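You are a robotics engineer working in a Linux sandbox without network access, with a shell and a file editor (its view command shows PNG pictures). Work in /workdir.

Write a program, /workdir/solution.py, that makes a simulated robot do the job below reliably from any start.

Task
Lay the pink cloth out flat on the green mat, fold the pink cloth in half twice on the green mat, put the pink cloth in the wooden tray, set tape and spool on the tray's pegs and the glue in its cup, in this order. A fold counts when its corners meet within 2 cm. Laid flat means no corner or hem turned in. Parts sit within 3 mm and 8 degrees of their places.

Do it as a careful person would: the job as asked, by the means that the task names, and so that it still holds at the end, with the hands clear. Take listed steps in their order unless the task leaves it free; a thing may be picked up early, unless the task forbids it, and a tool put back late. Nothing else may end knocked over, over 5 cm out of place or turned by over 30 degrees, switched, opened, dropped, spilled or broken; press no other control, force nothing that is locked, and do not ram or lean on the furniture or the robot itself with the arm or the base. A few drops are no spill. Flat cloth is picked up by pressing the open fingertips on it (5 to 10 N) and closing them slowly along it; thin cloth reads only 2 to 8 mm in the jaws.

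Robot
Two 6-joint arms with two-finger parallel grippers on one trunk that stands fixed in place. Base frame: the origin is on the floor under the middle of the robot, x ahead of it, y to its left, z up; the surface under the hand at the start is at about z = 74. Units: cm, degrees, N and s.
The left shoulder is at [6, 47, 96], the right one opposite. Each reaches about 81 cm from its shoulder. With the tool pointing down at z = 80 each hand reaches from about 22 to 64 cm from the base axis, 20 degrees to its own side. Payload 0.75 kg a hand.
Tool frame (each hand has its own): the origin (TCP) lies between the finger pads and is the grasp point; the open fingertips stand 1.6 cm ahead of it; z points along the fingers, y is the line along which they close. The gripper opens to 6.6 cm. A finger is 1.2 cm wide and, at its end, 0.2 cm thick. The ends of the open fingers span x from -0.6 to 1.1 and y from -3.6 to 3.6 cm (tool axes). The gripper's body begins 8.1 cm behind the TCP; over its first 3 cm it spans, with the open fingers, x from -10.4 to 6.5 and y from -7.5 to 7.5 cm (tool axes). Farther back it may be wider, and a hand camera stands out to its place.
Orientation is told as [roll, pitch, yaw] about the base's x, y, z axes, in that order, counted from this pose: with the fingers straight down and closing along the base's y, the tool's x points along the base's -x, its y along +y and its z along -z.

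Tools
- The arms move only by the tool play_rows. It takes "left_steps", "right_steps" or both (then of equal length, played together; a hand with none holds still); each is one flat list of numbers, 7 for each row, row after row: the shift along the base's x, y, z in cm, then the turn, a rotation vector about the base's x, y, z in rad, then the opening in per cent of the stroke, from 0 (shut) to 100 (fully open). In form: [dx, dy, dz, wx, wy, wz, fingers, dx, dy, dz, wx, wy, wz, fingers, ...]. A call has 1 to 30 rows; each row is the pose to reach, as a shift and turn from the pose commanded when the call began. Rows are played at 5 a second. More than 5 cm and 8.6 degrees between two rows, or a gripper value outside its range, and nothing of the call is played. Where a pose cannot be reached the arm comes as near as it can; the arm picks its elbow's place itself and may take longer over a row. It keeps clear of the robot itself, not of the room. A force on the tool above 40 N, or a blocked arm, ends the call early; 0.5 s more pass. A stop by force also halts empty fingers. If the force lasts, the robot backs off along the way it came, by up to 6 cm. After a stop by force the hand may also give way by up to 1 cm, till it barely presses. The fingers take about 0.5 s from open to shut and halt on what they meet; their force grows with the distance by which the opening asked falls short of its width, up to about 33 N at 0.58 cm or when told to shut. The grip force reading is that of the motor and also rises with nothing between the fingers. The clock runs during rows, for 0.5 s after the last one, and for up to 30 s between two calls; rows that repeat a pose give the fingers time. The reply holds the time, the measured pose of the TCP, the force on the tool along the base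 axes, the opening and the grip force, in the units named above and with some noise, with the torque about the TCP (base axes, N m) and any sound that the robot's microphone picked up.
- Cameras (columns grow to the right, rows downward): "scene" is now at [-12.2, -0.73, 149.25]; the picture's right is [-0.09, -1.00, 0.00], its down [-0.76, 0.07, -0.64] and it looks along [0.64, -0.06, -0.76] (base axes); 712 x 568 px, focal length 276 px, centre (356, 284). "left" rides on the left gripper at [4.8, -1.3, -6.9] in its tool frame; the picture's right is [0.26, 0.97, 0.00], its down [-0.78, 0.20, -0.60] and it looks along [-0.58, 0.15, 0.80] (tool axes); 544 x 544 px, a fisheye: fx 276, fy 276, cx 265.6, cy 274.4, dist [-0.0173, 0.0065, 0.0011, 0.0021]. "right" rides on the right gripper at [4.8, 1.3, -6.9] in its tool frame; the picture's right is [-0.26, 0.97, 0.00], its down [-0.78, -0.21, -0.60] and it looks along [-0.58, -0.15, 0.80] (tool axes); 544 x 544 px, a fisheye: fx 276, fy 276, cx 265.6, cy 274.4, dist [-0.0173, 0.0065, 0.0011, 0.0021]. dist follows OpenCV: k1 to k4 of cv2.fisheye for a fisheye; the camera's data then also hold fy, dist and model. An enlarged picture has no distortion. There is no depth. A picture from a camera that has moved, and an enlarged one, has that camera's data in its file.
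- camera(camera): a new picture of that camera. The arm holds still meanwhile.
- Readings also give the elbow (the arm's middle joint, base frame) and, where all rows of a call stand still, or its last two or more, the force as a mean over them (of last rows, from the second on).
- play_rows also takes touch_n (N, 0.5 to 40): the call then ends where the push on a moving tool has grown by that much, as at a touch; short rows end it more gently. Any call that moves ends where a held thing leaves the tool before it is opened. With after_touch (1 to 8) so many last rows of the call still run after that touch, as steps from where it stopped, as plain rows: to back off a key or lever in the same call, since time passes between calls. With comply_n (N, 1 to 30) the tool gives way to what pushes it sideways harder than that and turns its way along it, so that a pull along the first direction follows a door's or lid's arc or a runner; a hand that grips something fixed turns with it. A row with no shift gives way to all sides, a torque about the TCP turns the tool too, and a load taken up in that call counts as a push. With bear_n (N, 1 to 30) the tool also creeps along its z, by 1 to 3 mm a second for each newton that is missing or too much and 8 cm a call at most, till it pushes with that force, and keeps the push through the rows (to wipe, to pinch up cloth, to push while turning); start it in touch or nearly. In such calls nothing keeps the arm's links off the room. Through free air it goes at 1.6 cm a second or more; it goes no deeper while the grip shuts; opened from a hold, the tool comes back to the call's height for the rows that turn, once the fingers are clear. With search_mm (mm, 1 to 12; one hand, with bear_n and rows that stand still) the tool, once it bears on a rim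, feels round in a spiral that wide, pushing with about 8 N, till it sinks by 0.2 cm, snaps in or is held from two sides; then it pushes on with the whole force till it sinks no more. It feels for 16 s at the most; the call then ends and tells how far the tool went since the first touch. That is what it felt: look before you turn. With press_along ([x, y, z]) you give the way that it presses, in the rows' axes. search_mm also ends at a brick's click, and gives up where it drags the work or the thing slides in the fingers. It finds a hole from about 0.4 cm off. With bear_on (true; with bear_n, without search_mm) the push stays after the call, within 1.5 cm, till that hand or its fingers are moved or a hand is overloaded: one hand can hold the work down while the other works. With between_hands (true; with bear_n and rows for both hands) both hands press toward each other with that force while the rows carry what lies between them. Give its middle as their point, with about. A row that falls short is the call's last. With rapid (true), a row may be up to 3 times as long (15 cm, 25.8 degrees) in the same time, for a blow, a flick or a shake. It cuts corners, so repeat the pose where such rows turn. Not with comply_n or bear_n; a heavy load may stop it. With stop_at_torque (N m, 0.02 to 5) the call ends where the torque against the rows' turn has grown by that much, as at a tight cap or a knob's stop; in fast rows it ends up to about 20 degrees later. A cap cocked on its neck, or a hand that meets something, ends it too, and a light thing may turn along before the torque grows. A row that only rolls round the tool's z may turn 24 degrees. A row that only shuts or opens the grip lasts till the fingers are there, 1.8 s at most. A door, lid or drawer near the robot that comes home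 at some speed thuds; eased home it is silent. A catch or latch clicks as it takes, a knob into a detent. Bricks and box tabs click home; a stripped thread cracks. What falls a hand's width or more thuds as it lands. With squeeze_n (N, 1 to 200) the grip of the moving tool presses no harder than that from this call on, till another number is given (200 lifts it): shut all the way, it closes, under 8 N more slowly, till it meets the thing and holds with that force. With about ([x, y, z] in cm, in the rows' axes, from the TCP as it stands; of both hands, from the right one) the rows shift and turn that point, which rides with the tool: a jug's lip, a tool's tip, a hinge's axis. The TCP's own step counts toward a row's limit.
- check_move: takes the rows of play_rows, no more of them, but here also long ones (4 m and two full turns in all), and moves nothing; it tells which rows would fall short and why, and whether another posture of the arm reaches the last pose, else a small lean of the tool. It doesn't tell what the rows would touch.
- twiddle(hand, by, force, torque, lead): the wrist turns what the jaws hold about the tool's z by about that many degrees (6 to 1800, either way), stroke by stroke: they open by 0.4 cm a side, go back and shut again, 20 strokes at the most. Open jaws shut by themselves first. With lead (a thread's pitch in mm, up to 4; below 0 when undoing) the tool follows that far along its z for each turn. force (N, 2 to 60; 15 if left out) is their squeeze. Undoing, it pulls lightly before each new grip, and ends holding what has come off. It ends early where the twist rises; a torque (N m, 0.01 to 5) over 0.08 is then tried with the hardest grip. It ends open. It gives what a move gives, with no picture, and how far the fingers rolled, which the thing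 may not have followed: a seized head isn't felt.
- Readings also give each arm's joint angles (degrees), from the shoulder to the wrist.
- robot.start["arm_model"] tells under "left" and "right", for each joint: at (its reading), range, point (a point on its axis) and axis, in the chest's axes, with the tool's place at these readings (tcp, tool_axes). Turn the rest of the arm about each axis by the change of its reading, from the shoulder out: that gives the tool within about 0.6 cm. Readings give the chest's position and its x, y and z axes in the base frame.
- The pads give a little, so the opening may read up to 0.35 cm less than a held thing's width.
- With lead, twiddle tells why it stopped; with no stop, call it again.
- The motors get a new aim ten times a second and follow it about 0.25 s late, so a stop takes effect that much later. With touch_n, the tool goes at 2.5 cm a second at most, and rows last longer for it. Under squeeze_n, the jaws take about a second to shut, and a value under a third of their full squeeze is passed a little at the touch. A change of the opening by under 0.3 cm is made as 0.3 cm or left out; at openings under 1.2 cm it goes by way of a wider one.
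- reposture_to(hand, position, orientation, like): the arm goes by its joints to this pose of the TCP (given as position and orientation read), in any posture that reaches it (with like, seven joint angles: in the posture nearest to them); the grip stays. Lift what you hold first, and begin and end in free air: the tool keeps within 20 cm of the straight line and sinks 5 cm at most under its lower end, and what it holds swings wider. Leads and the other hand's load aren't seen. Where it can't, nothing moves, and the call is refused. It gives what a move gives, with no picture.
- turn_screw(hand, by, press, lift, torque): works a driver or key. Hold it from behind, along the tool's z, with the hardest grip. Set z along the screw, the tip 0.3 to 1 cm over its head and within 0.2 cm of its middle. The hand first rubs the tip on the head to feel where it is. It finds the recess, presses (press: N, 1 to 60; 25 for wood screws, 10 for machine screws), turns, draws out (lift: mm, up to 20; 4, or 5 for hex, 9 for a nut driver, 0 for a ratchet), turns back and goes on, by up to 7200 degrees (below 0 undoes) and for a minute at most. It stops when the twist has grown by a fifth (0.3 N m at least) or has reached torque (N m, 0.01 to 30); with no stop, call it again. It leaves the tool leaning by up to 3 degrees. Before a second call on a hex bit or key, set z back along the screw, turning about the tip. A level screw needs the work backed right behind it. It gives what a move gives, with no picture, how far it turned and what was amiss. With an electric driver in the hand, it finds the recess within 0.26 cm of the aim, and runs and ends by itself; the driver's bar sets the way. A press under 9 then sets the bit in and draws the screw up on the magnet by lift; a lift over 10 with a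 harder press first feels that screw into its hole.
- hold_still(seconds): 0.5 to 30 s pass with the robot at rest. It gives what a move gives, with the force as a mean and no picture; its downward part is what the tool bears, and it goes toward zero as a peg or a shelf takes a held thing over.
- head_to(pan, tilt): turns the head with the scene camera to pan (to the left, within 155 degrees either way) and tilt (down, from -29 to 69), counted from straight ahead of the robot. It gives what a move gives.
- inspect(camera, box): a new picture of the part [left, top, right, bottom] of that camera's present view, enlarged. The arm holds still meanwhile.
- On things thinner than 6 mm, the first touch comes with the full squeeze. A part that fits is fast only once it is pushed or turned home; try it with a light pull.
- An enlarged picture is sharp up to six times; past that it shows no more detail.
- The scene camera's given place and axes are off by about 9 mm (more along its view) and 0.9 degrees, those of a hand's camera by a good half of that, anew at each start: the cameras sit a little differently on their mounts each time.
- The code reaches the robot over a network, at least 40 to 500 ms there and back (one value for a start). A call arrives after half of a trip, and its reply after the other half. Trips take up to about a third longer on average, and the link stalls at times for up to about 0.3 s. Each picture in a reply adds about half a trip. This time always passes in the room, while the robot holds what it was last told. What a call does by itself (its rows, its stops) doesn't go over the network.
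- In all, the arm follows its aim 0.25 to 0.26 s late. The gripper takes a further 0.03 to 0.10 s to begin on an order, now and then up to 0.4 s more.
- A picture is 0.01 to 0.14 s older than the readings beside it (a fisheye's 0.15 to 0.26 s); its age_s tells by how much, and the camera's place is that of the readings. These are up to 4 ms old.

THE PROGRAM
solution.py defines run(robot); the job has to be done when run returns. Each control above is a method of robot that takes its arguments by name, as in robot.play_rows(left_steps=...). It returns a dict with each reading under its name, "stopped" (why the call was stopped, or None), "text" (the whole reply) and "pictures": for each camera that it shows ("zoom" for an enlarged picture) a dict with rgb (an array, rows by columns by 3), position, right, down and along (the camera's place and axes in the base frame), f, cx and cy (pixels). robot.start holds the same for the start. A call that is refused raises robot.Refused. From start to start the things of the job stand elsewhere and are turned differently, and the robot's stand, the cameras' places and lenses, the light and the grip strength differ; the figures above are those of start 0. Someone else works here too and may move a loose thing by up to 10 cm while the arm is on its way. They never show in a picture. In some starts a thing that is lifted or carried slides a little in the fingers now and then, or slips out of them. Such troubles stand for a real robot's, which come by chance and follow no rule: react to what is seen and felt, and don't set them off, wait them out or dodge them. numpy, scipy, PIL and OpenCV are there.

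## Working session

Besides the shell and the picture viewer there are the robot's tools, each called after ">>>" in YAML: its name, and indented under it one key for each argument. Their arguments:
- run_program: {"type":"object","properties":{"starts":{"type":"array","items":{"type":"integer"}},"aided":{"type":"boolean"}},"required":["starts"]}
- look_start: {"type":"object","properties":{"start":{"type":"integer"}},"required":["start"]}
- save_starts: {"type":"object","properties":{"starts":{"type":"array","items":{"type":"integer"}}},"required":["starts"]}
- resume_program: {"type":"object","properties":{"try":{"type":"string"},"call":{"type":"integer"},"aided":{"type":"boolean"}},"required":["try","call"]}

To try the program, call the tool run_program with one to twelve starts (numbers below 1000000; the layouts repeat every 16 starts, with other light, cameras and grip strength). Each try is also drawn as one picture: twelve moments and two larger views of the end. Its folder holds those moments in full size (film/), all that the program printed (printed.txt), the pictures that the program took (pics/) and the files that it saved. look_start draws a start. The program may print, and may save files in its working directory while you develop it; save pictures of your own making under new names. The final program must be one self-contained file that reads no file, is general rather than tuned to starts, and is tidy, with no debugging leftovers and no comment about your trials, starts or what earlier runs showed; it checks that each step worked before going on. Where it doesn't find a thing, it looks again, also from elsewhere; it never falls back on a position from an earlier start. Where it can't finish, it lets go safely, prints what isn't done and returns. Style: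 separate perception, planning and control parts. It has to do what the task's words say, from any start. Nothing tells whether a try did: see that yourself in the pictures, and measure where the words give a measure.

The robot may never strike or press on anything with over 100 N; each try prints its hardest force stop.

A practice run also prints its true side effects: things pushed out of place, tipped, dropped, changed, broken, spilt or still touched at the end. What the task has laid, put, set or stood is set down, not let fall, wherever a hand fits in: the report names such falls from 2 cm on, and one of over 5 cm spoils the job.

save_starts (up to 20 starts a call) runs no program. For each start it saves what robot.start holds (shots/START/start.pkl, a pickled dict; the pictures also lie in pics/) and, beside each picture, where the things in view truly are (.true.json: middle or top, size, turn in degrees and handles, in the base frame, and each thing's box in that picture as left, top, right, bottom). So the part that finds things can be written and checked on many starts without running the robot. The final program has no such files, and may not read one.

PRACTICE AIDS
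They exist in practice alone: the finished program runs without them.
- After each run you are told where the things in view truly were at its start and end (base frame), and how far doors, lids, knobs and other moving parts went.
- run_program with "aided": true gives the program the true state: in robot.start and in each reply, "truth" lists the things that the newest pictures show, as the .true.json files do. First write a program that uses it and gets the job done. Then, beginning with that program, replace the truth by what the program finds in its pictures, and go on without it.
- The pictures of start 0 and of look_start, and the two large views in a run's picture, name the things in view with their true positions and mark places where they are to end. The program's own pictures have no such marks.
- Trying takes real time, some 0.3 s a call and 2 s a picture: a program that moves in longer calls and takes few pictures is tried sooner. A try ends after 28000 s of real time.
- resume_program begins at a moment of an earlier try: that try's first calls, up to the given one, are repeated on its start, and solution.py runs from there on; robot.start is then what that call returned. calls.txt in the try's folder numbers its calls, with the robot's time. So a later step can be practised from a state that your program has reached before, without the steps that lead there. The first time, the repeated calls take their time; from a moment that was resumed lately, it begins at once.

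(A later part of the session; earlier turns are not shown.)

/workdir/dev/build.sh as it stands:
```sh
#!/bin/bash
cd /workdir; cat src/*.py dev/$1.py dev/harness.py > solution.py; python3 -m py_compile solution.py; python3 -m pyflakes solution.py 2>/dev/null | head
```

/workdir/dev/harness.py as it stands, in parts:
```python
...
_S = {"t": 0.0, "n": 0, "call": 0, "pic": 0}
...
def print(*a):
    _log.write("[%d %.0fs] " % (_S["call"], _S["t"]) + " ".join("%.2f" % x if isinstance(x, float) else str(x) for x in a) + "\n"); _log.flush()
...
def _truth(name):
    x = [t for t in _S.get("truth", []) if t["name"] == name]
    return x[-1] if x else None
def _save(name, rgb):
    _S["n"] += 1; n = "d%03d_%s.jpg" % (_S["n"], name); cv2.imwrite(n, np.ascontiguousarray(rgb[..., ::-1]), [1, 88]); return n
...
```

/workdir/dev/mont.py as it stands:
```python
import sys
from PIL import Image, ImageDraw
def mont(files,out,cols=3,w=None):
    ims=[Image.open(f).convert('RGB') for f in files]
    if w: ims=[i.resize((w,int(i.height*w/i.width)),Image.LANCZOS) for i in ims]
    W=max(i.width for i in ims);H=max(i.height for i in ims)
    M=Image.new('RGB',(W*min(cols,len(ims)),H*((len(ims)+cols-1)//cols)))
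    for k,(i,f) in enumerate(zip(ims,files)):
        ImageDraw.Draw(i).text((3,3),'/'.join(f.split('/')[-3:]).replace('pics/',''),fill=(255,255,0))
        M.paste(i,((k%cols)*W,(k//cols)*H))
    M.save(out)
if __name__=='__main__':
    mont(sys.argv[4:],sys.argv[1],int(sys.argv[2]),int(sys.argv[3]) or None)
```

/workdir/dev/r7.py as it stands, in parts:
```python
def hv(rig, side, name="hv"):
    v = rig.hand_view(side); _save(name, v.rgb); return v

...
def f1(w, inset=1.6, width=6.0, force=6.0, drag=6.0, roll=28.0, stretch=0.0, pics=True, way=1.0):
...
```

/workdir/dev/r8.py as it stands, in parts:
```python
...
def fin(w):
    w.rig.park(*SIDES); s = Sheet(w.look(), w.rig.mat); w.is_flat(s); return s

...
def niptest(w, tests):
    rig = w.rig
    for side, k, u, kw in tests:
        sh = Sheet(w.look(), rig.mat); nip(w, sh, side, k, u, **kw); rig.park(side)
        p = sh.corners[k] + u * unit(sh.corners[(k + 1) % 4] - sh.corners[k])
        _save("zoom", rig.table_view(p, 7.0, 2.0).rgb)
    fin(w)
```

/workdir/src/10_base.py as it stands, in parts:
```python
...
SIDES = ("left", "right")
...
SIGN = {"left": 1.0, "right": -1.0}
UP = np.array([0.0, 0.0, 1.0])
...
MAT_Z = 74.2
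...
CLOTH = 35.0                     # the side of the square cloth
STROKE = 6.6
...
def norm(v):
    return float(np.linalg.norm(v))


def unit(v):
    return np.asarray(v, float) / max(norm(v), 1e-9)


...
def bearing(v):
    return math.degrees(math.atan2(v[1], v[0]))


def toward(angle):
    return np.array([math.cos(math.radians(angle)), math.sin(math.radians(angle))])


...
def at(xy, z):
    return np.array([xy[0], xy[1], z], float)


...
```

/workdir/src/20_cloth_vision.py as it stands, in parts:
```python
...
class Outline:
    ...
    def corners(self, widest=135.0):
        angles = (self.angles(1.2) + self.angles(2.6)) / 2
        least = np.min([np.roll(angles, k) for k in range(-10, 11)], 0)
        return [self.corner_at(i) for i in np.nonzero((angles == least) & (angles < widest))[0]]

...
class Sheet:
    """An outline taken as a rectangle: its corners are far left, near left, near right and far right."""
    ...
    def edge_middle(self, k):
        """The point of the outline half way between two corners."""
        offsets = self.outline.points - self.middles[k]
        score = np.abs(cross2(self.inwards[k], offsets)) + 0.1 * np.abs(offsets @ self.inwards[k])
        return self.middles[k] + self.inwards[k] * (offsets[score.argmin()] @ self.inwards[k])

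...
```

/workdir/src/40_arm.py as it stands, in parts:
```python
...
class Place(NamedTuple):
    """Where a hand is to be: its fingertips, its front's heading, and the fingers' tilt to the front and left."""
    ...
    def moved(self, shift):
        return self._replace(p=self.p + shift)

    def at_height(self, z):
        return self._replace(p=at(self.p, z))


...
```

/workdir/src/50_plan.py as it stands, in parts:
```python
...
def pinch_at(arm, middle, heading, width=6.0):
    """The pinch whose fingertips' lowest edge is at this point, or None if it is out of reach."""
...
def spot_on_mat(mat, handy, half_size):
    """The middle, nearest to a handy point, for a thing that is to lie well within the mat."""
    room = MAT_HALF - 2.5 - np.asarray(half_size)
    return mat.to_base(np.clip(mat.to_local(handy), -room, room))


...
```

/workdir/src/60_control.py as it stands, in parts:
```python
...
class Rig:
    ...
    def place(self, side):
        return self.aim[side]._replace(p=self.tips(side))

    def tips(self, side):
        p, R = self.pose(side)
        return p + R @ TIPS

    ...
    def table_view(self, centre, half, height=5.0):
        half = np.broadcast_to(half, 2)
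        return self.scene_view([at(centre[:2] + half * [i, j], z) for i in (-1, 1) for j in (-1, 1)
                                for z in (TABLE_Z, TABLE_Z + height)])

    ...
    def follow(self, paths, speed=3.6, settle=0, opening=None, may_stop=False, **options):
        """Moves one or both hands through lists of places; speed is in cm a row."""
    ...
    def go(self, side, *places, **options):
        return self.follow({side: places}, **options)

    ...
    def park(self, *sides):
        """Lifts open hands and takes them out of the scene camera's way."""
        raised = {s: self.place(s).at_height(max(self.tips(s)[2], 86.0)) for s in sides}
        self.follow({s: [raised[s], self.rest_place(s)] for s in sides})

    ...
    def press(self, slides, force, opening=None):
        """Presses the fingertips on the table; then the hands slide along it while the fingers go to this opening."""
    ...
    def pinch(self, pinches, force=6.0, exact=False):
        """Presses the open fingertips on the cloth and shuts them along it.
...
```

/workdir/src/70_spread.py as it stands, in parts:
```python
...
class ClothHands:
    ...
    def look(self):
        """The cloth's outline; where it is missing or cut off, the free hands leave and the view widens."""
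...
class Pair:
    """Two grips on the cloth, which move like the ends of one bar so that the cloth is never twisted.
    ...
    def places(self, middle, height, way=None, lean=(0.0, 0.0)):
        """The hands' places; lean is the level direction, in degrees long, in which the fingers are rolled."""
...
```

View /tmp/m.png

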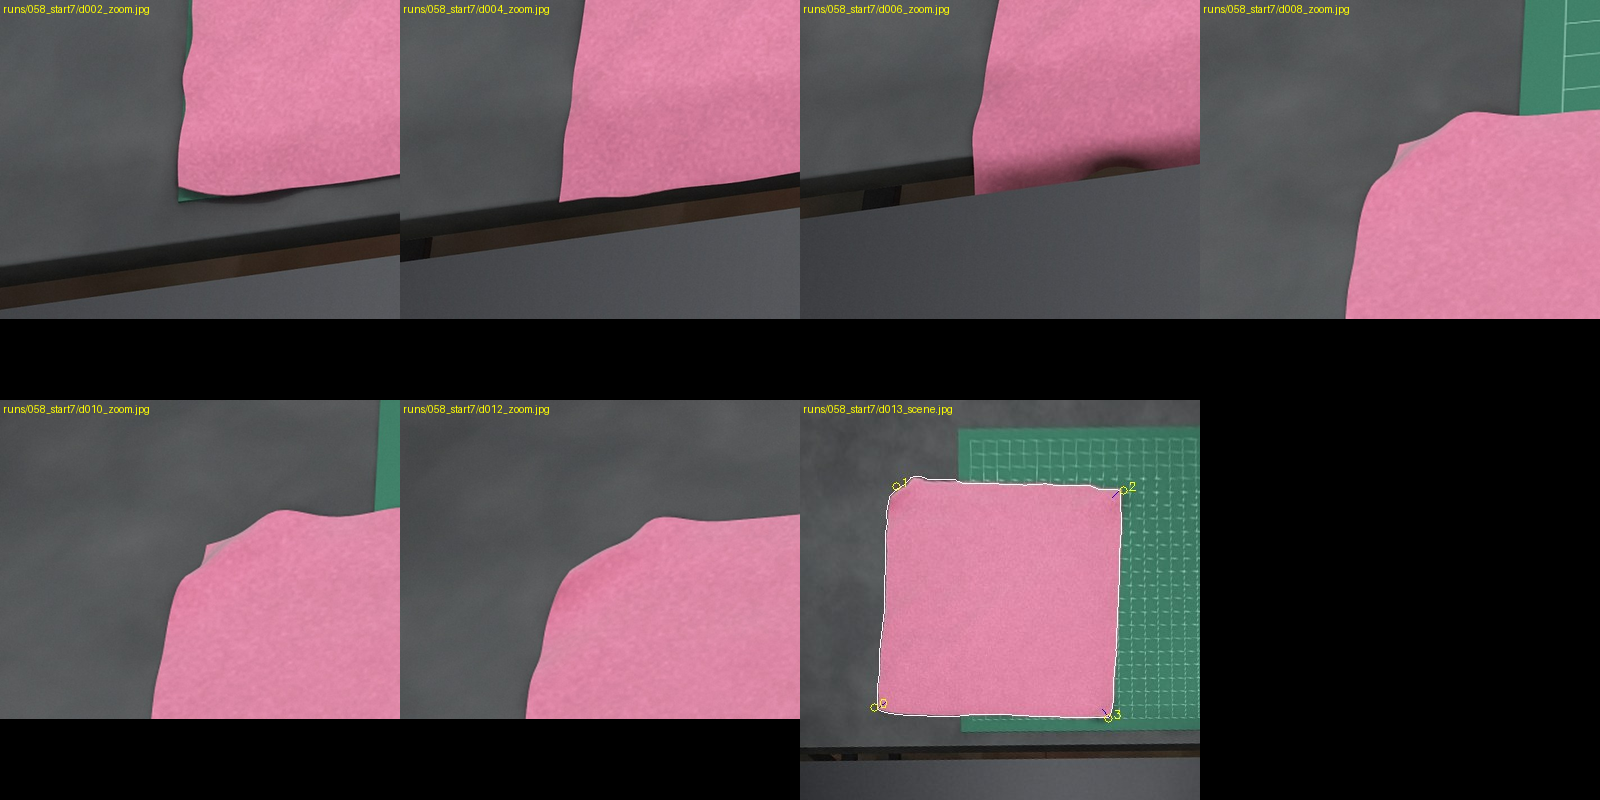

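```bash
cd /workdir; cat > dev/queue <<'EOF'
niptest(w, [("left",0,0,dict(corner=True,squeeze=2)), ("left",0,0,dict(corner=True,squeeze=2,wait=20)), ("left",0,0,dict(corner=True,squeeze=2,wait=20)), ("left",1,0,dict(corner=True)), ("left",1,0,dict(corner=True,wait=20)), ("left",1,0,dict(corner=True,wait=20))])
EOF
```

```text
(no output)
```

>>> resume_program:
  try: "049_start7"
  call: 63
  aided: true

```text
start 7: the program ran to its end; ended at 344 s after 57 calls; force stops 0; side effects: none; picture: runs/059_start7/film.png
truly, at the start (base frame, cm): pink cloth middle [47.5, 32.1, 76.5], its own corners [[36.7, 33.5, 74.3], [43.6, 27.7, 74.1], [43.6, 23.8, 74.6], [50.9, 37.3, 74.1]], 20% lying open; green mat top [49.0, -10.0, 74.2], turned -90.0 degrees; wooden tray top [56.0, -47.0, 74.5], turned -90.0 degrees; narrow green tape roll middle [29.9, -39.7, 74.8], turned -175.0 degrees; copper wire spool middle [30.6, -46.9, 76.0], turned 172.0 degrees; small white glue bottle middle [30.0, -54.9, 78.7], turned -167.0 degrees; wooden tray middle [51.5, -47.0, 75.7], turned -90.0 degrees
truly, at the end (base frame, cm): pink cloth middle [47.3, 7.2, 74.3], its own corners [[30.8, 25.5, 74.8], [64.4, 22.7, 74.1], [63.4, -11.3, 74.6], [29.5, -8.7, 74.3]], 97% lying open; green mat top [49.0, -10.0, 74.2], turned -90.0 degrees; wooden tray top [56.0, -47.0, 74.5], turned -90.0 degrees; narrow green tape roll middle [29.9, -39.7, 74.8], turned -175.0 degrees; copper wire spool middle [30.6, -46.9, 76.0], turned 172.0 degrees; small white glue bottle middle [30.0, -54.9, 78.7], turned -167.0 degrees; wooden tray middle [51.5, -47.0, 75.7], turned -90.0 degrees
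```

```bash
cd /workdir; grep -v "pressed\|look" runs/059_start7/log.txt | cut -c1-260; rm -f /tmp/m.png; python3 dev/mont.py /tmp/m.png 7 270 $(ls runs/059_start7/d0*zoom*)  $(ls runs/059_start7/d0* | tail -1)
```

```text
[1 152s] niptest(w, [("left",0,0,dict(corner=True,squeeze=2)), ("left",0,0,dict(corner=True,squeeze=2,wait=20)), ("left",0,0,dict(corner=True,squeeze=2,wait=20)), ("left",1,0,dict(corner=True)), ("left",1,0,dict(corner=True,wait=20)), ("left",1,0,dict(corner=T
[6 166s] nip left 0 0 0.00 2 0.50 6.00 w 0.26 grip 3.00
[15 205s] nip left 0 0 0.00 2 20 6.00 w 0.26 grip 3.60
[24 245s] nip left 0 0 0.00 2 20 6.00 w 0.23 grip 3.30
[33 263s] nip left 1 0 0.00 200 0.50 6.00 w 0.00 grip 26.20
[42 300s] nip left 1 0 0.00 200 20 6.00 w 0.13 grip 33.00
[51 337s] nip left 1 0 0.00 200 20 6.00 w 0.13 grip 32.60
[57 343s]   flat? False flaw 1.21 cover 0.971 sides [34.53 34.92 34.64 34.97] diag [48.47 49.85] dents [0.92 0.36 0.1  0.61] cham [1.69 0.55 0.77 0.8 ] ext 35.8 TRUE open 0.97 sides [33.7 34.2 34.  34. ] z [-0.2  0.5  0.   0.3]
[57 343s] real time 232
```

View /tmp/m.png

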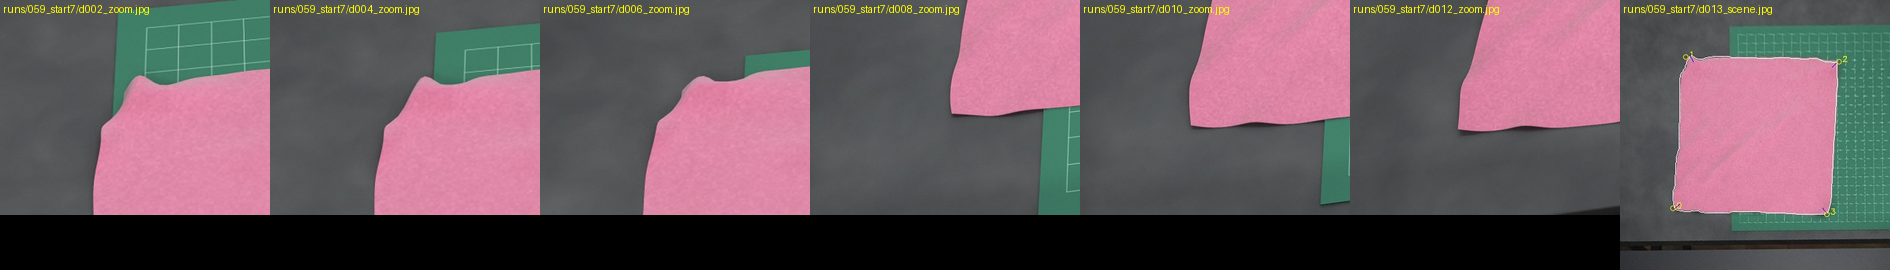

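```bash
cd /workdir; cat >> dev/r8.py <<'EOF'

def relay4(w, s=1.6, width=5.0, k=3, stretch=0.8, off=0.8, low=2.5, draw=4.0, side=0.0, lean=0.0, zoom=True):
    rig = w.rig; sh = Sheet(w.look(), rig.mat)
    n = sh.inwards[k]; cs = dict(zip(SIDES, (sh.corners[1], sh.corners[2]) if k == 1 else (sh.corners[0], sh.corners[3])))
    t = unit(cs["right"] - cs["left"]); pins = {}
    for x in SIDES:
        m = cs[x] + (width / 2 - off) * n + SIGN[x] * s * t
        opts = [p for p in (pinch_at(rig.arms[x], m, bearing(f * SIGN[x] * t), width) for f in (1, -1)) if p]
        pins[x] = opts[0]._replace(slide=0.3 * width * n)
    print([p.place for p in pins.values()])
    rig.follow({x: [p.place.moved(8 * UP)] for x, p in pins.items()}, opening=width)
    rig.pinch(pins)
    pair = Pair(rig); pair.span += stretch; H = CLOTH - width + off
    back = toward(rig.mat.yaw) * (1 if k == 1 else -1); middle = spot_on_mat(rig.mat, (45.5, -2.0), CLOTH / 2); end = middle - back * (CLOTH / 2 - width + off + 1.0)
    start = np.array([72.0 if k == 1 else 24.0, middle[1]])
    pair.follow(pair.places(pair.middle, 8.0, pair.way), pair.places(middle, H + 3.5), pair.places(start, H + 2.5), settle=3)
    pair.follow(pair.places(start - 2 * back, H - 1.0), pair.places(end + 9.0 * back, 6.0, None, -lean * back), pair.places(end, low, None, -lean * back), speed=2.5)
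    pair.follow({x: rig.place(x).moved(at(-draw * back + side * SIGN[x] * toward(pair.square), 0.0)) for x in SIDES}, speed=1.1, opening=4.0)
    fin(w)
    sh = Sheet(w.look(), rig.mat)
    for j in ((1, 2) if k == 1 else (0, 3)): _save("zoom", rig.table_view(sh.corners[j], 7.0, 2.0).rgb)
EOF
cat > dev/queue <<'EOF'
relay4(w), relay4(w, k=1), relay4(w)
relay4(w, s=3.5), relay4(w, s=3.5, k=1), relay4(w, s=3.5)
EOF
dev/build.sh r8
```

```text
(no output)
```

>>> resume_program:
  try: "049_start7"
  call: 63
  aided: true

```text
start 7: the program ran to its end; ended at 153 s after 2 calls; force stops 0; side effects: none; picture: runs/060_start7/film.png
truly, at the start (base frame, cm): pink cloth middle [47.5, 32.1, 76.5], its own corners [[36.7, 33.5, 74.3], [43.6, 27.7, 74.1], [43.6, 23.8, 74.6], [50.9, 37.3, 74.1]], 20% lying open; green mat top [49.0, -10.0, 74.2], turned -90.0 degrees; wooden tray top [56.0, -47.0, 74.5], turned -90.0 degrees; narrow green tape roll middle [29.9, -39.7, 74.8], turned -175.0 degrees; copper wire spool middle [30.6, -46.9, 76.0], turned 172.0 degrees; small white glue bottle middle [30.0, -54.9, 78.7], turned -167.0 degrees; wooden tray middle [51.5, -47.0, 75.7], turned -90.0 degrees
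truly, at the end (base frame, cm): pink cloth middle [45.6, -6.5, 74.3], its own corners [[27.6, 11.0, 74.5], [62.9, 11.0, 74.3], [62.8, -24.1, 74.6], [28.7, -23.4, 74.3]], 98% lying open; green mat top [49.0, -10.0, 74.2], turned -90.0 degrees; wooden tray top [56.0, -47.0, 74.5], turned -90.0 degrees; narrow green tape roll middle [29.9, -39.7, 74.8], turned -175.0 degrees; copper wire spool middle [30.6, -46.9, 76.0], turned 172.0 degrees; small white glue bottle middle [30.0, -54.9, 78.7], turned -167.0 degrees; wooden tray middle [51.5, -47.0, 75.7], turned -90.0 degrees
EXC ^^^^^
  File "<string>", line 1, in <module>
  File "solution.py", line 2046, in relay4
    pins[x] = opts[0]._replace(slide=0.3 * width * n)
              ~~~~^^^
IndexError: list index out of range
```

>>> resume_program:
  try: "049_start7"
  call: 63
  aided: true

```text
start 7: the program ran to its end; ended at 153 s after 2 calls; force stops 0; side effects: none; picture: runs/061_start7/film.png
truly, at the start (base frame, cm): pink cloth middle [47.5, 32.1, 76.5], its own corners [[36.7, 33.5, 74.3], [43.6, 27.7, 74.1], [43.6, 23.8, 74.6], [50.9, 37.3, 74.1]], 20% lying open; green mat top [49.0, -10.0, 74.2], turned -90.0 degrees; wooden tray top [56.0, -47.0, 74.5], turned -90.0 degrees; narrow green tape roll middle [29.9, -39.7, 74.8], turned -175.0 degrees; copper wire spool middle [30.6, -46.9, 76.0], turned 172.0 degrees; small white glue bottle middle [30.0, -54.9, 78.7], turned -167.0 degrees; wooden tray middle [51.5, -47.0, 75.7], turned -90.0 degrees
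truly, at the end (base frame, cm): pink cloth middle [45.6, -6.5, 74.3], its own corners [[27.6, 11.0, 74.5], [62.9, 11.0, 74.3], [62.8, -24.1, 74.6], [28.7, -23.4, 74.3]], 98% lying open; green mat top [49.0, -10.0, 74.2], turned -90.0 degrees; wooden tray top [56.0, -47.0, 74.5], turned -90.0 degrees; narrow green tape roll middle [29.9, -39.7, 74.8], turned -175.0 degrees; copper wire spool middle [30.6, -46.9, 76.0], turned 172.0 degrees; small white glue bottle middle [30.0, -54.9, 78.7], turned -167.0 degrees; wooden tray middle [51.5, -47.0, 75.7], turned -90.0 degrees
EXC ^^^^^
  File "<string>", line 1, in <module>
  File "solution.py", line 2046, in relay4
    pins[x] = opts[0]._replace(slide=0.3 * width * n)
              ~~~~^^^
IndexError: list index out of range
```

```bash
cd /workdir; grep -hv "pressed\|look" runs/06[01]_start7/log.txt | cut -c1-220; rm -f /tmp/m.png; python3 dev/mont.py /tmp/m.png 9 215 $(ls runs/06[01]_start7/d0* | grep "zoom\|d002\|d007\|d012")
```

```text
[1 152s] relay4(w), relay4(w, k=1), relay4(w)
[2 152s] Traceback (most recent call last):
  File "solution.py", line 2147, in run
    try: _run(_Robot(robot))
         ~~~~^^^^^^^^^^^^^^^
  File "solution.py", line 1886, in run
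    rig = _restore(robot, "049"); w = Spreader(rig); print(q[0]); eval(q[0])
                                                                  ~~~~^^^^^^
  File "<string>", line 1, in <module>
  File "solution.py", line 2046, in relay4
    pins[x] = opts[0]._replace(slide=0.3 * width * n)
              ~~~~^^^
IndexError: list index out of range

[2 152s] real time 2
[1 152s] relay4(w, s=3.5), relay4(w, s=3.5, k=1), relay4(w, s=3.5)
[2 152s] Traceback (most recent call last):
  File "solution.py", line 2147, in run
    try: _run(_Robot(robot))
         ~~~~^^^^^^^^^^^^^^^
  File "solution.py", line 1886, in run
    rig = _restore(robot, "049"); w = Spreader(rig); print(q[0]); eval(q[0])
                                                                  ~~~~^^^^^^
  File "<string>", line 1, in <module>
  File "solution.py", line 2046, in relay4
    pins[x] = opts[0]._replace(slide=0.3 * width * n)
              ~~~~^^^
IndexError: list index out of range

[2 152s] real time 2Traceback (most recent call last):
  File "/workdir/dev/mont.py", line 13, in <module>
    mont(sys.argv[4:],sys.argv[1],int(sys.argv[2]),int(sys.argv[3]) or None)
    ~~~~^^^^^^^^^^^^^^^^^^^^^^^^^^^^^^^^^^^^^^^^^^^^^^^^^^^^^^^^^^^^^^^^^^^^
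  File "/workdir/dev/mont.py", line 6, in mont
    W=max(i.width for i in ims);H=max(i.height for i in ims)
ValueError: max() iterable argument is empty
```

View /tmp/m.png

```text
The path /tmp/m.png does not exist. Please provide a valid path.
```

```bash
cd /workdir; cat > dev/queue <<'EOF'
niptest(w, [("left",0,3.6,dict()), ("left",0,3.6,dict()), ("left",0,1.5,dict()), ("left",0,1.5,dict())]), relay4(w), relay4(w,s=3.5)
EOF
```

```text
(no output)
```

>>> resume_program:
  try: "049_start7"
  call: 63
  aided: true

```text
start 7: the program ran to its end; ended at 229 s after 40 calls; force stops 0; side effects: none; picture: runs/062_start7/film.png
truly, at the start (base frame, cm): pink cloth middle [47.5, 32.1, 76.5], its own corners [[36.7, 33.5, 74.3], [43.6, 27.7, 74.1], [43.6, 23.8, 74.6], [50.9, 37.3, 74.1]], 20% lying open; green mat top [49.0, -10.0, 74.2], turned -90.0 degrees; wooden tray top [56.0, -47.0, 74.5], turned -90.0 degrees; narrow green tape roll middle [29.9, -39.7, 74.8], turned -175.0 degrees; copper wire spool middle [30.6, -46.9, 76.0], turned 172.0 degrees; small white glue bottle middle [30.0, -54.9, 78.7], turned -167.0 degrees; wooden tray middle [51.5, -47.0, 75.7], turned -90.0 degrees
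truly, at the end (base frame, cm): pink cloth middle [49.0, 2.1, 74.3], its own corners [[27.3, 14.6, 74.2], [61.6, 22.9, 74.1], [70.0, -10.4, 74.3], [36.5, -19.0, 74.3]], 99% lying open; green mat top [49.0, -10.0, 74.2], turned -90.0 degrees; wooden tray top [56.0, -47.0, 74.5], turned -90.0 degrees; narrow green tape roll middle [29.9, -39.7, 74.8], turned -175.0 degrees; copper wire spool middle [30.6, -46.9, 76.0], turned 172.0 degrees; small white glue bottle middle [30.0, -54.9, 78.7], turned -167.0 degrees; wooden tray middle [51.5, -47.0, 75.7], turned -90.0 degrees
EXC ^^^^^
  File "<string>", line 1, in <module>
  File "solution.py", line 2046, in relay4
    pins[x] = opts[0]._replace(slide=0.3 * width * n)
              ~~~~^^^
IndexError: list index out of range
```

```bash
cd /workdir; grep -hv "pressed\|look" runs/062_start7/log.txt | cut -c1-220 | head -12; rm -f /tmp/m.png; python3 dev/mont.py /tmp/m.png 5 320 $(ls runs/062_start7/d0* | grep "zoom\|d009")
```

```text
[1 152s] niptest(w, [("left",0,3.6,dict()), ("left",0,3.6,dict()), ("left",0,1.5,dict()), ("left",0,1.5,dict())]), relay4(w), relay4(w,s=3.5)
[6 165s] nip left 0 3.60 0.00 200 0.50 6.00 w 0.18 grip 33.20
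[15 184s] nip left 0 3.60 0.00 200 0.50 6.00 w 0.18 grip 20.20
[24 203s] nip left 0 1.50 0.00 200 0.50 6.00 w 0.18 grip 32.30
[33 221s] nip left 0 1.50 0.00 200 0.50 6.00 w 0.21 grip 32.40
[39 228s]   flat? False flaw 0.44 cover 0.994 sides [35.12 35.16 34.95 34.69] diag [49.13 49.8 ] dents [0.31 0.15 0.12 0.48] cham [0.56 0.15 0.58 0.62] ext 32.5 TRUE open 0.99 sides [35.3 34.8 34.6 34.3] z [-0.2 -0.1  0.
[40 228s] Traceback (most recent call last):
  File "solution.py", line 2147, in run
    try: _run(_Robot(robot))
         ~~~~^^^^^^^^^^^^^^^
  File "solution.py", line 1886, in run
    rig = _restore(robot, "049"); w = Spreader(rig); print(q[0]); eval(q[0])
```

View /tmp/m.png

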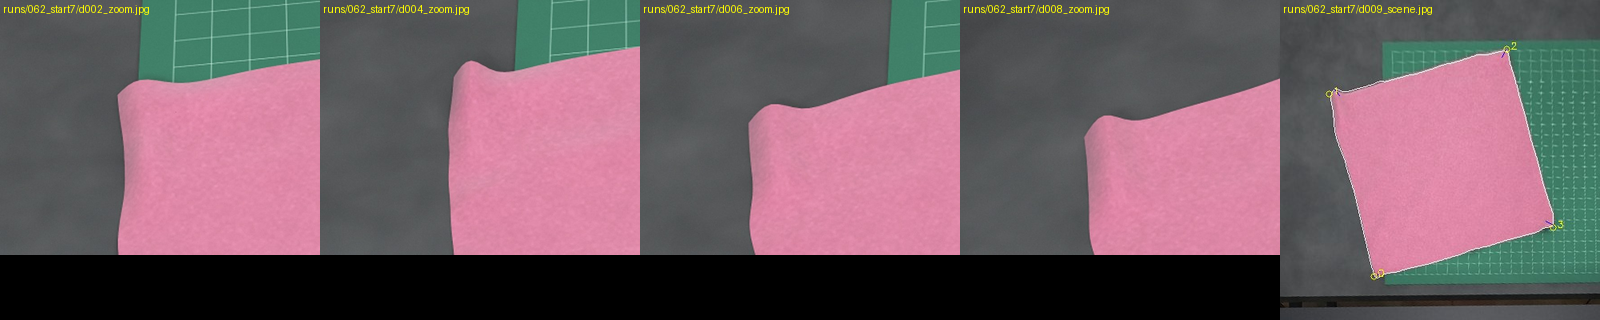

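```bash
cd /workdir; cat > dev/queue <<'EOF'
relay4(w,k=1,s=2.0), relay4(w,k=1,s=3.5), relay4(w,k=1,s=2.0,low=1.6,side=1.0), relay4(w,k=1,s=3.0,low=3.5,side=2.0,draw=5.0)
EOF
```

```text
(no output)
```

>>> resume_program:
  try: "049_start7"
  call: 63
  aided: true

```text
start 7: the program ran to its end; ended at 270 s after 51 calls; force stops 0; side effects: none; picture: runs/063_start7/film.png
truly, at the start (base frame, cm): pink cloth middle [47.5, 32.1, 76.5], its own corners [[36.7, 33.5, 74.3], [43.6, 27.7, 74.1], [43.6, 23.8, 74.6], [50.9, 37.3, 74.1]], 20% lying open; green mat top [49.0, -10.0, 74.2], turned -90.0 degrees; wooden tray top [56.0, -47.0, 74.5], turned -90.0 degrees; narrow green tape roll middle [29.9, -39.7, 74.8], turned -175.0 degrees; copper wire spool middle [30.6, -46.9, 76.0], turned 172.0 degrees; small white glue bottle middle [30.0, -54.9, 78.7], turned -167.0 degrees; wooden tray middle [51.5, -47.0, 75.7], turned -90.0 degrees
truly, at the end (base frame, cm): pink cloth middle [42.7, -5.2, 74.5], its own corners [[29.9, 9.8, 74.3], [54.5, 10.2, 74.5], [61.6, -20.6, 74.3], [29.2, -23.8, 74.3]], 90% lying open; green mat top [49.0, -10.0, 74.2], turned -90.0 degrees; wooden tray top [56.0, -47.0, 74.5], turned -90.0 degrees; narrow green tape roll middle [29.9, -39.7, 74.8], turned -175.0 degrees; copper wire spool middle [30.6, -46.9, 76.0], turned 172.0 degrees; small white glue bottle middle [30.0, -54.9, 78.7], turned -167.0 degrees; wooden tray middle [51.5, -47.0, 75.7], turned -90.0 degrees
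```

```bash
cd /workdir; grep -hv "pressed\|look\|Place" runs/063_start7/log.txt | cut -c1-220 | head -22; rm -f /tmp/m.png; python3 dev/mont.py /tmp/m.png 6 320 $(ls runs/063_start7/d0* | grep "zoom\|d002\|d007\|d012\|d017")
```

```text
[1 152s] relay4(w,k=1,s=2.0), relay4(w,k=1,s=3.5), relay4(w,k=1,s=2.0,low=1.6,side=1.0), relay4(w,k=1,s=3.0,low=3.5,side=2.0,draw=5.0)
[5 163s]   pinch left [29.18 10.7 ] head -89 tilt 0 swing 0.00 err [0.52 0.25 0.11] roll -0.2 w 0.47 F [-5.6, 5.5, 8.0]
[5 163s]   pinch right [ 29.78 -20.11] head 91 tilt 0 swing 0.00 err [ 0.78 -0.3   0.16] roll 0.4 w 0.34 F [-5.8, -2.9, 8.5]
[10 179s]   flat? False flaw 1.72 cover 0.972 sides [32.77 34.92 35.02 34.95] diag [48.76 48.56] dents [0.19 0.86 0.14 0.28] cham [0.2  0.02 0.87 0.71] ext 22.2 TRUE open 0.98 sides [35.2 34.7 34.4 35.2] z [0. 0. 0. 0.]
[17 192s]   pinch left [29.94  7.8 ] head -94 tilt 0 swing 0.00 err [ 0.75 -0.02  0.11] roll 0.7 w 0.23 F [-5.9, 6.0, 8.5]
[17 192s]   pinch right [ 28.2  -20.06] head 86 tilt 0 swing 0.00 err [ 0.82 -0.29  0.12] roll -0.2 w 0.26 F [-4.5, -2.7, 6.9]
[22 208s]   flat? False flaw 3.25 cover 0.929 sides [30.78 34.76 35.03 34.8 ] diag [48.69 46.96] dents [0.13 0.62 0.11 0.28] cham [2.3  0.33 0.94 0.74] ext 22.2 TRUE open 0.93 sides [29.6 34.1 34.  31.8] z [0.  0.6 0.  0
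[31 222s]   pinch left [30.02 10.51] head -94 tilt 0 swing 0.00 err [ 0.63 -0.61  0.12] roll -0.1 w 0.42 F [-6.7, 6.3, 8.5]
[31 222s]   pinch right [ 28.06 -20.19] head 86 tilt 0 swing 0.00 err [1.56 0.28 0.16] roll 0.0 w 0.18 F [-4.8, -3.1, 7.5]
[36 239s]   flat? False flaw 3.73 cover 0.898 sides [30.14 34.37 34.48 34.8 ] diag [48.25 46.29] dents [0.49 1.31 0.16 0.28] cham [1.79 0.87 2.05 0.77] ext 22.9 TRUE open 0.91 sides [29.1 32.1 32.5 33. ] z [0.  0.  0.2 0
[43 251s]   pinch left [28.96  9.45] head -93 tilt 0 swing 0.00 err [0.72 0.03 0.11] roll 0.1 w 0.29 F [-6.0, 6.1, 8.4]
[43 251s]   pinch right [ 27.34 -18.9 ] head 87 tilt 0 swing 0.00 err [ 0.87 -0.15  0.15] roll -0.1 w 0.26 F [-5.6, -3.2, 6.8]
[48 268s]   flat? False flaw 4.39 cover 0.883 sides [29.29 34.66 33.58 34.4 ] diag [47.86 45.4 ] dents [1.2  1.26 0.09 0.29] cham [2.48 1.56 0.94 0.7 ] ext 23.7 TRUE open 0.9 sides [24.6 33.6 32.6 31.6] z [0.2 0.  0.  0.
[51 268s] real time 202
```

View /tmp/m.png

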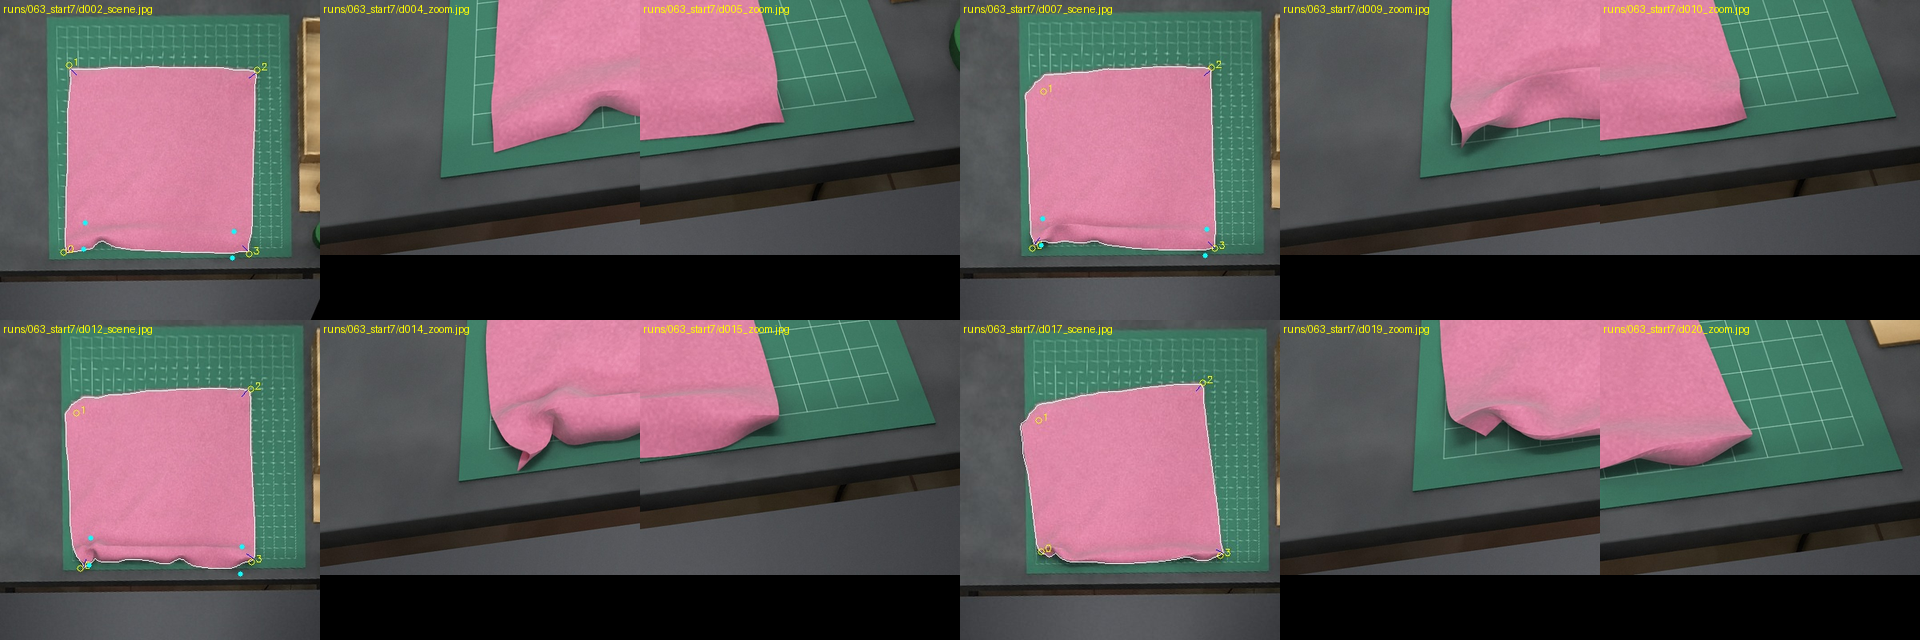

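```bash
cd /workdir; cat >> dev/r8.py <<'EOF'

def pat(w, side, corner, n, spots, force=5.0):
    rig = w.rig
    for depth, width in spots:
        opts = [p for p in (pinch_at(rig.arms[side], corner + depth * n, bearing(f * n), width) for f in (1, -1)) if p]
        pin = min(opts, key=lambda p: abs(p.place.tilt))
        rig.go(side, rig.place(side).at_height(max(rig.tips(side)[2], MAT_Z + 3.0)), pin.place.moved(3.0 * UP), pin.place.moved(0.8 * UP), opening=width, settle=1)
        rig.press({side: np.zeros(2)}, force)
    rig.park(side)

def pats(w, ks, spots):
    rig = w.rig
    for k in ks:
        sh = Sheet(w.look(), rig.mat); c = sh.corners[k]
        _save("zoom", rig.table_view(c, 6.0, 2.0).rgb)
        pat(w, "left" if k < 2 else "right", c, unit(sh.corners.mean(0) - c), spots)
        _save("zoom", rig.table_view(c, 6.0, 2.0).rgb)
    fin(w)
EOF
cat > dev/queue <<'EOF'
fin(w), pats(w, (1,2,3), [(4.5,0),(3.8,4.5),(3.0,0),(2.6,3.0),(1.6,0)])
EOF
dev/build.sh r8
```

```text
(no output)
```

>>> resume_program:
  try: "049_start3"
  call: 97
  aided: true

```text
start 3: the program ran to its end; ended at 366 s after 49 calls; force stops 0; side effects: kit cloth is still touched; picture: runs/064_start3/film.png
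truly, at the start (base frame, cm): pink cloth middle [55.5, 30.5, 76.4], its own corners [[46.3, 37.8, 74.1], [49.5, 27.9, 76.2], [46.9, 21.9, 74.4], [62.0, 33.1, 77.7]], 19% lying open; green mat top [49.0, -10.0, 74.2], turned -90.0 degrees; wooden tray top [56.0, -47.0, 74.5], turned -90.0 degrees; narrow green tape roll middle [28.9, -39.4, 74.8], turned -175.0 degrees; copper wire spool middle [28.7, -46.6, 76.0], turned 172.0 degrees; small white glue bottle middle [39.8, -63.7, 78.7], turned 152.0 degrees; wooden tray middle [51.5, -47.0, 75.7], turned -90.0 degrees
truly, at the end (base frame, cm): pink cloth middle [37.7, -35.4, 82.7], its own corners [[49.8, -34.5, 75.4], [32.5, -44.7, 98.6], [20.3, -45.8, 76.8], [38.5, -17.2, 75.3]], 40% lying open; green mat top [49.0, -10.0, 74.2], turned -90.0 degrees; copper wire spool middle [28.7, -46.6, 76.0], turned 172.0 degrees; small white glue bottle middle [39.8, -63.7, 78.7], turned 152.0 degrees; wooden tray middle [51.5, -47.0, 75.7], turned -90.0 degrees
```

```bash
cd /workdir; grep -hv "pressed\|look\|Place" runs/064_start3/log.txt | cut -c1-220 | head -22; rm -f /tmp/m.png; python3 dev/mont.py /tmp/m.png 6 320 $(ls runs/064_start3/d0* | grep "zoom")
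```

```text
[1 259s] fin(w), pats(w, (1,2,3), [(4.5,0),(3.8,4.5),(3.0,0),(2.6,3.0),(1.6,0)])
[3 260s]   flat? False flaw 1.54 cover 0.989 sides [34.75 34.85 34.99 35.15] diag [49.86 48.95] dents [0.15 0.52 1.63 0.33] cham [0.64 1.42 0.76 2.15] ext 21.3 TRUE open 0.98 sides [34.6 33.4 34.  33.5] z [0.  0.7 0.8 0.
[49 366s]   flat? False flaw 14.93 cover 0.939 sides [15.59 35.51 52.58 50.14] diag [37.47 63.27] dents [0.16 0.71 0.59 0.73] cham [-0.    1.67  1.33  3.17] ext 59.8 TRUE open 0.4 sides [20.7 33.9 31.6  0. ] z [1.1 1.  2
[49 366s] real time 166
```

View /tmp/m.png

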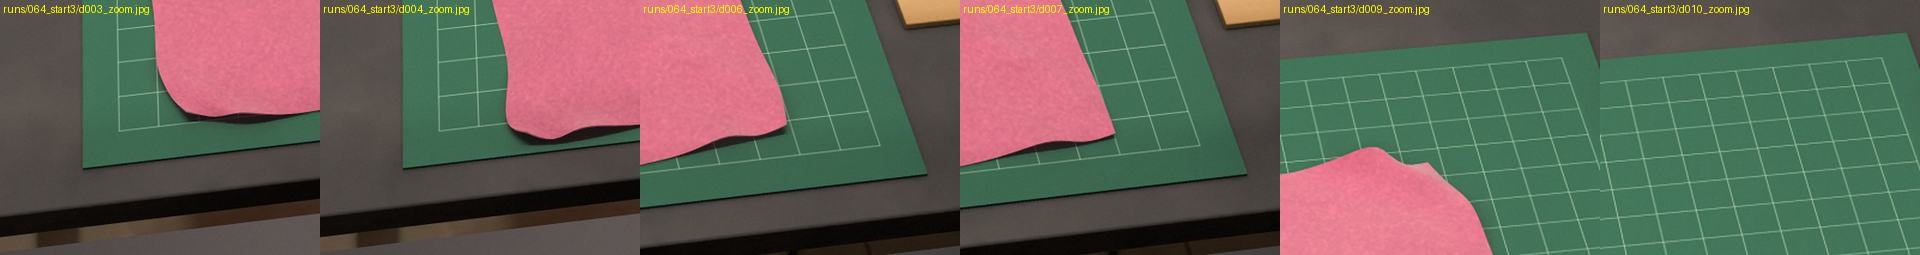

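```bash
cd /workdir; cp dev/r7.py dev/r9.py; cat >> dev/r9.py <<'EOF'

def tc2(rig, text, save=False):
    v = rig.table_view(np.array([42.0, -5.0]), (16.0, 20.0), 14.0)
    if save: _save("wide", v.rgb)
    c = np.array(_truth("pink cloth")["own_corners"]) + at(_S["shift"], -74.3)
    if "order2" not in _S:
        o = np.argsort(-c[:, 1]); _S["order2"] = o
    c = c[_S["order2"]]; d = np.linalg.norm(c[:, None] - c, axis=2)
    print("  TC", text, "L", c[0] - c[1], "R", c[2] - c[3], "L-R", (c[0] + c[1] - c[2] - c[3]) / 2, "gap %.1f" % d.max(), "at", c[0], [(rig.tips(s) - [0, 0, 74.3]).round(1) for s in SIDES], [rig.width(s) for s in SIDES])

def tent(w, inset=0.9, hs=(6, 10, 14), width=6.0):
    rig = w.rig; sh = Sheet(w.look(), rig.mat); n = sh.inwards[3]
    pin = pinch_at(rig.arms["right"], sh.edge_middle(3) + inset * n, bearing(-n), width)
    rig.go("right", pin.place.moved(8 * UP), opening=width); tc2(rig, "strip")
    rig.pinch({"right": pin}); grip = rig.tips("right")[:2]
    look = Place(at(sh.middles[1] + [-1.0, 0], MAT_Z + 5.0), 0.0, 25.0)
    rig.go("left", look.moved(10 * UP), look._replace(heading=140.0, tilt=-10.0).moved([-1, 0, 3]), opening=STROKE)
    for h in hs:
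        rig.go("right", rig.place("right")._replace(p=at(grip, MAT_Z + h)), speed=1.5, settle=2); tc2(rig, "h %d" % h, True); hv(rig, "right")
EOF
cat > dev/queue <<'EOF'
f1(w,stretch=1.5,inset=2.5,pics=False), tent(w)
EOF
dev/build.sh r9
```

```text
(no output)
```

>>> resume_program:
  try: "049_start7"
  call: 63
  aided: true

```text
start 7: the program ran to its end; ended at 222 s after 41 calls; force stops 0; side effects: kit cloth is still touched; picture: runs/065_start7/film.png
truly, at the start (base frame, cm): pink cloth middle [47.5, 32.1, 76.5], its own corners [[36.7, 33.5, 74.3], [43.6, 27.7, 74.1], [43.6, 23.8, 74.6], [50.9, 37.3, 74.1]], 20% lying open; green mat top [49.0, -10.0, 74.2], turned -90.0 degrees; wooden tray top [56.0, -47.0, 74.5], turned -90.0 degrees; narrow green tape roll middle [29.9, -39.7, 74.8], turned -175.0 degrees; copper wire spool middle [30.6, -46.9, 76.0], turned 172.0 degrees; small white glue bottle middle [30.0, -54.9, 78.7], turned -167.0 degrees; wooden tray middle [51.5, -47.0, 75.7], turned -90.0 degrees
truly, at the end (base frame, cm): pink cloth middle [44.0, -7.2, 74.6], its own corners [[35.3, 10.1, 75.2], [34.8, 8.9, 74.9], [39.9, -25.9, 74.9], [38.3, -23.9, 74.3]], 44% lying open; green mat top [49.0, -10.0, 74.2], turned -90.0 degrees; narrow green tape roll middle [29.9, -39.7, 74.8], turned -175.0 degrees; copper wire spool middle [30.6, -46.9, 76.0], turned 172.0 degrees; small white glue bottle middle [30.0, -54.9, 78.7], turned -167.0 degrees; wooden tray middle [51.5, -47.0, 75.7], turned -90.0 degrees
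```

```bash
cd /workdir; grep -hv "pressed\|look\|Place" runs/065_start7/log.txt | cut -c1-250 | head -32; cat runs/065_start7/calls.txt | cut -c1-60 | sed -n '84,96p'; rm -f /tmp/m.png; python3 dev/mont.py /tmp/m.png 4 480 $(ls runs/065_start7/d0* | grep "wide\|hv")
```

```text
[1 152s] f1(w,stretch=1.5,inset=2.5,pics=False), tent(w)
[4 156s]   TC flat far-near L [35.3  0.  -0.2] R [34.1 -0.7  0.3] nearL [27.25 12.89  0.2 ] nearR [ 28.35 -21.51   0.  ] tips [array([44.4, 10.4,  7.5]), array([ 45.3, -19.7,   7.5])]
[6 172s]   pinch left [44.62 10.  ] head -90 tilt 0 swing 0.00 err [-0.41  0.05  0.16] roll 0.2 w 1.09 F [-4.9, 4.5, 8.4]
[6 172s]   pinch right [ 45.63 -19.4 ] head 90 tilt 0 swing 0.00 err [-0.19 -0.09  0.16] roll -0.7 w 0.31 F [1.9, 1.1, 9.2]
[7 172s]   TC pinched far-near L [30.9  0.4 -0.1] R [27.8 -0.1  0. ] nearL [29.35 12.59  0.1 ] nearR [ 32.55 -22.31   0.  ] tips [array([44.2, 10.1,  0.1]), array([ 45.4, -19.5,   0.1])]
[9 174s]   TC 8 up far-near L [24.1  0.2 -0.1] R [22.3 -0.6  0. ] nearL [32.65 12.49  0.1 ] nearR [ 34.55 -21.91   0.  ] tips [array([43.9, 10.6,  7.2]), array([ 45.2, -20. ,   7.4])]
[11 176s]   TC hang far-near L [ 0.2 -0.9 -0.2] R [ 2.4 -2.  -0.9] nearL [42.05 12.79  3.9 ] nearR [ 44.45 -20.81   4.8 ] tips [array([44.2, 10.6, 18.3]), array([ 45.7, -20. ,  18.1])]
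[13 179s]   TC start far-near L [ 0.1 -0.8 -0.1] R [ 1.9 -2.1 -0.8] nearL [25.15 12.59  3.  ] nearR [ 26.45 -21.01   4.4 ] tips [array([27.5, 10.5, 17.3]), array([ 27.9, -20.4,  17.7])]
[15 182s]   TC half far-near L [ 0.  -1.  -0.1] R [ 0.6 -3.3  0.5] nearL [29.45 13.19  0.1 ] nearR [ 32.05 -19.51  -0.1 ] tips [array([34. , 10.8, 10.3]), array([ 34.3, -20. ,  10.5])]
[17 184s]   TC low far-near L [-0.1 -0.5 -0.8] R [ 2.5 -3.3  0.7] nearL [30.05 12.49  1.  ] nearR [ 30.15 -19.51   0.  ] tips [array([40.1, 10.7,  3.6]), array([ 40.5, -20.2,   3.5])]
[19 186s]   TC end far-near L [-0.3 -1.3 -0.4] R [ 1.8 -2.1  0.5] nearL [34.45 12.99  0.7 ] nearR [ 35.55 -21.41   0.  ] tips [array([48.5, 10.5,  1.1]), array([ 48.2, -20.1,   0.5])]
[23 194s]   TC free far-near L [-0.3 -1.5 -0.4] R [ 2.3 -2.1  0.5] nearL [34.55 12.09  0.7 ] nearR [ 36.35 -22.21   0.  ] tips [array([32.9, 43.2, 29.2]), array([ 33. , -43.3,  28.9])]
[24 194s]   folded? 1 flaw 1.69 cover 0.474 sides [17.08 36.69 16.53 33.95] diag [39.43 38.74] dents [0.16 0.23 0.12 0.71] cham [0.44 0.78 2.42 0.45] ext 20.1 TRUE gap 3.2 rel [[0.4, 0.0, 0.7], [0.1, -1.5, 0.3], [4.5, -36.4, 0.5], [2.2, -34.3, 0.0]]
[27 198s]   TC strip L [0.3 1.5 0.4] R [-2.3  2.1 -0.5] L-R [-3.1  34.6   0.25] gap 36.6 at [34.55 12.09  0.7 ] [array([32.7, 43.3, 29.2]), array([50.3, -5.5,  6.7])] [2.5, 5.98]
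[30 210s]   pinch right [50.23 -5.32] head 2 tilt 6 swing 0.00 err [ 0.12 -0.04  0.17] roll 0.3 w 0.00 F [-5.8, -5.9, 6.8]
[31 216s]    TEXT ['the right forearm leant on something, up to 6 N']
[32 217s]    TEXT ['the right forearm leant on something, up to 6 N']
[33 218s]    TEXT ['the right forearm leant on something, up to 6 N']
[34 218s]   TC h 6 L [0.6 1.2 0.3] R [-1.6  2.  -0.6] L-R [-4.1  34.4   0.45] gap 36.3 at [34.95 11.99  0.9 ] [array([34.9, -6.1, 12.5]), array([51.1, -5.6,  0.1])] [6.6, 0.0]
[36 220s]    TEXT ['the right forearm leant on something, up to 6 N']
[37 220s]   TC h 10 L [0.6 1.2 0.3] R [-1.6  2.  -0.6] L-R [-4.1  34.4   0.45] gap 36.3 at [34.95 11.99  0.9 ] [array([34.9, -6.1, 12.5]), array([51.1, -5.6,  0.1])] [6.6, 0.0]
[39 221s]    TEXT ['the right forearm leant on something, up to 6 N']
[40 221s]   TC h 14 L [0.6 1.2 0.3] R [-1.6  2.  -0.6] L-R [-4.1  34.4   0.45] gap 36.3 at [34.95 11.99  0.9 ] [array([34.9, -6.2, 12.5]), array([51.2, -5.6,  0.1])] [6.6, 0.0]
[41 221s] real time 137
84 189.6 s play_rows
85 193.7 s play_rows
86 193.8 s inspect
87 194.1 s inspect
88 194.7 s inspect
89 198.2 s play_rows
90 198.4 s inspect
91 200.2 s play_rows
92 201.4 s play_rows
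93 210.5 s play_rows
94 216.2 s play_rows
95 217.1 s play_rows
96 218.0 s play_rows
```

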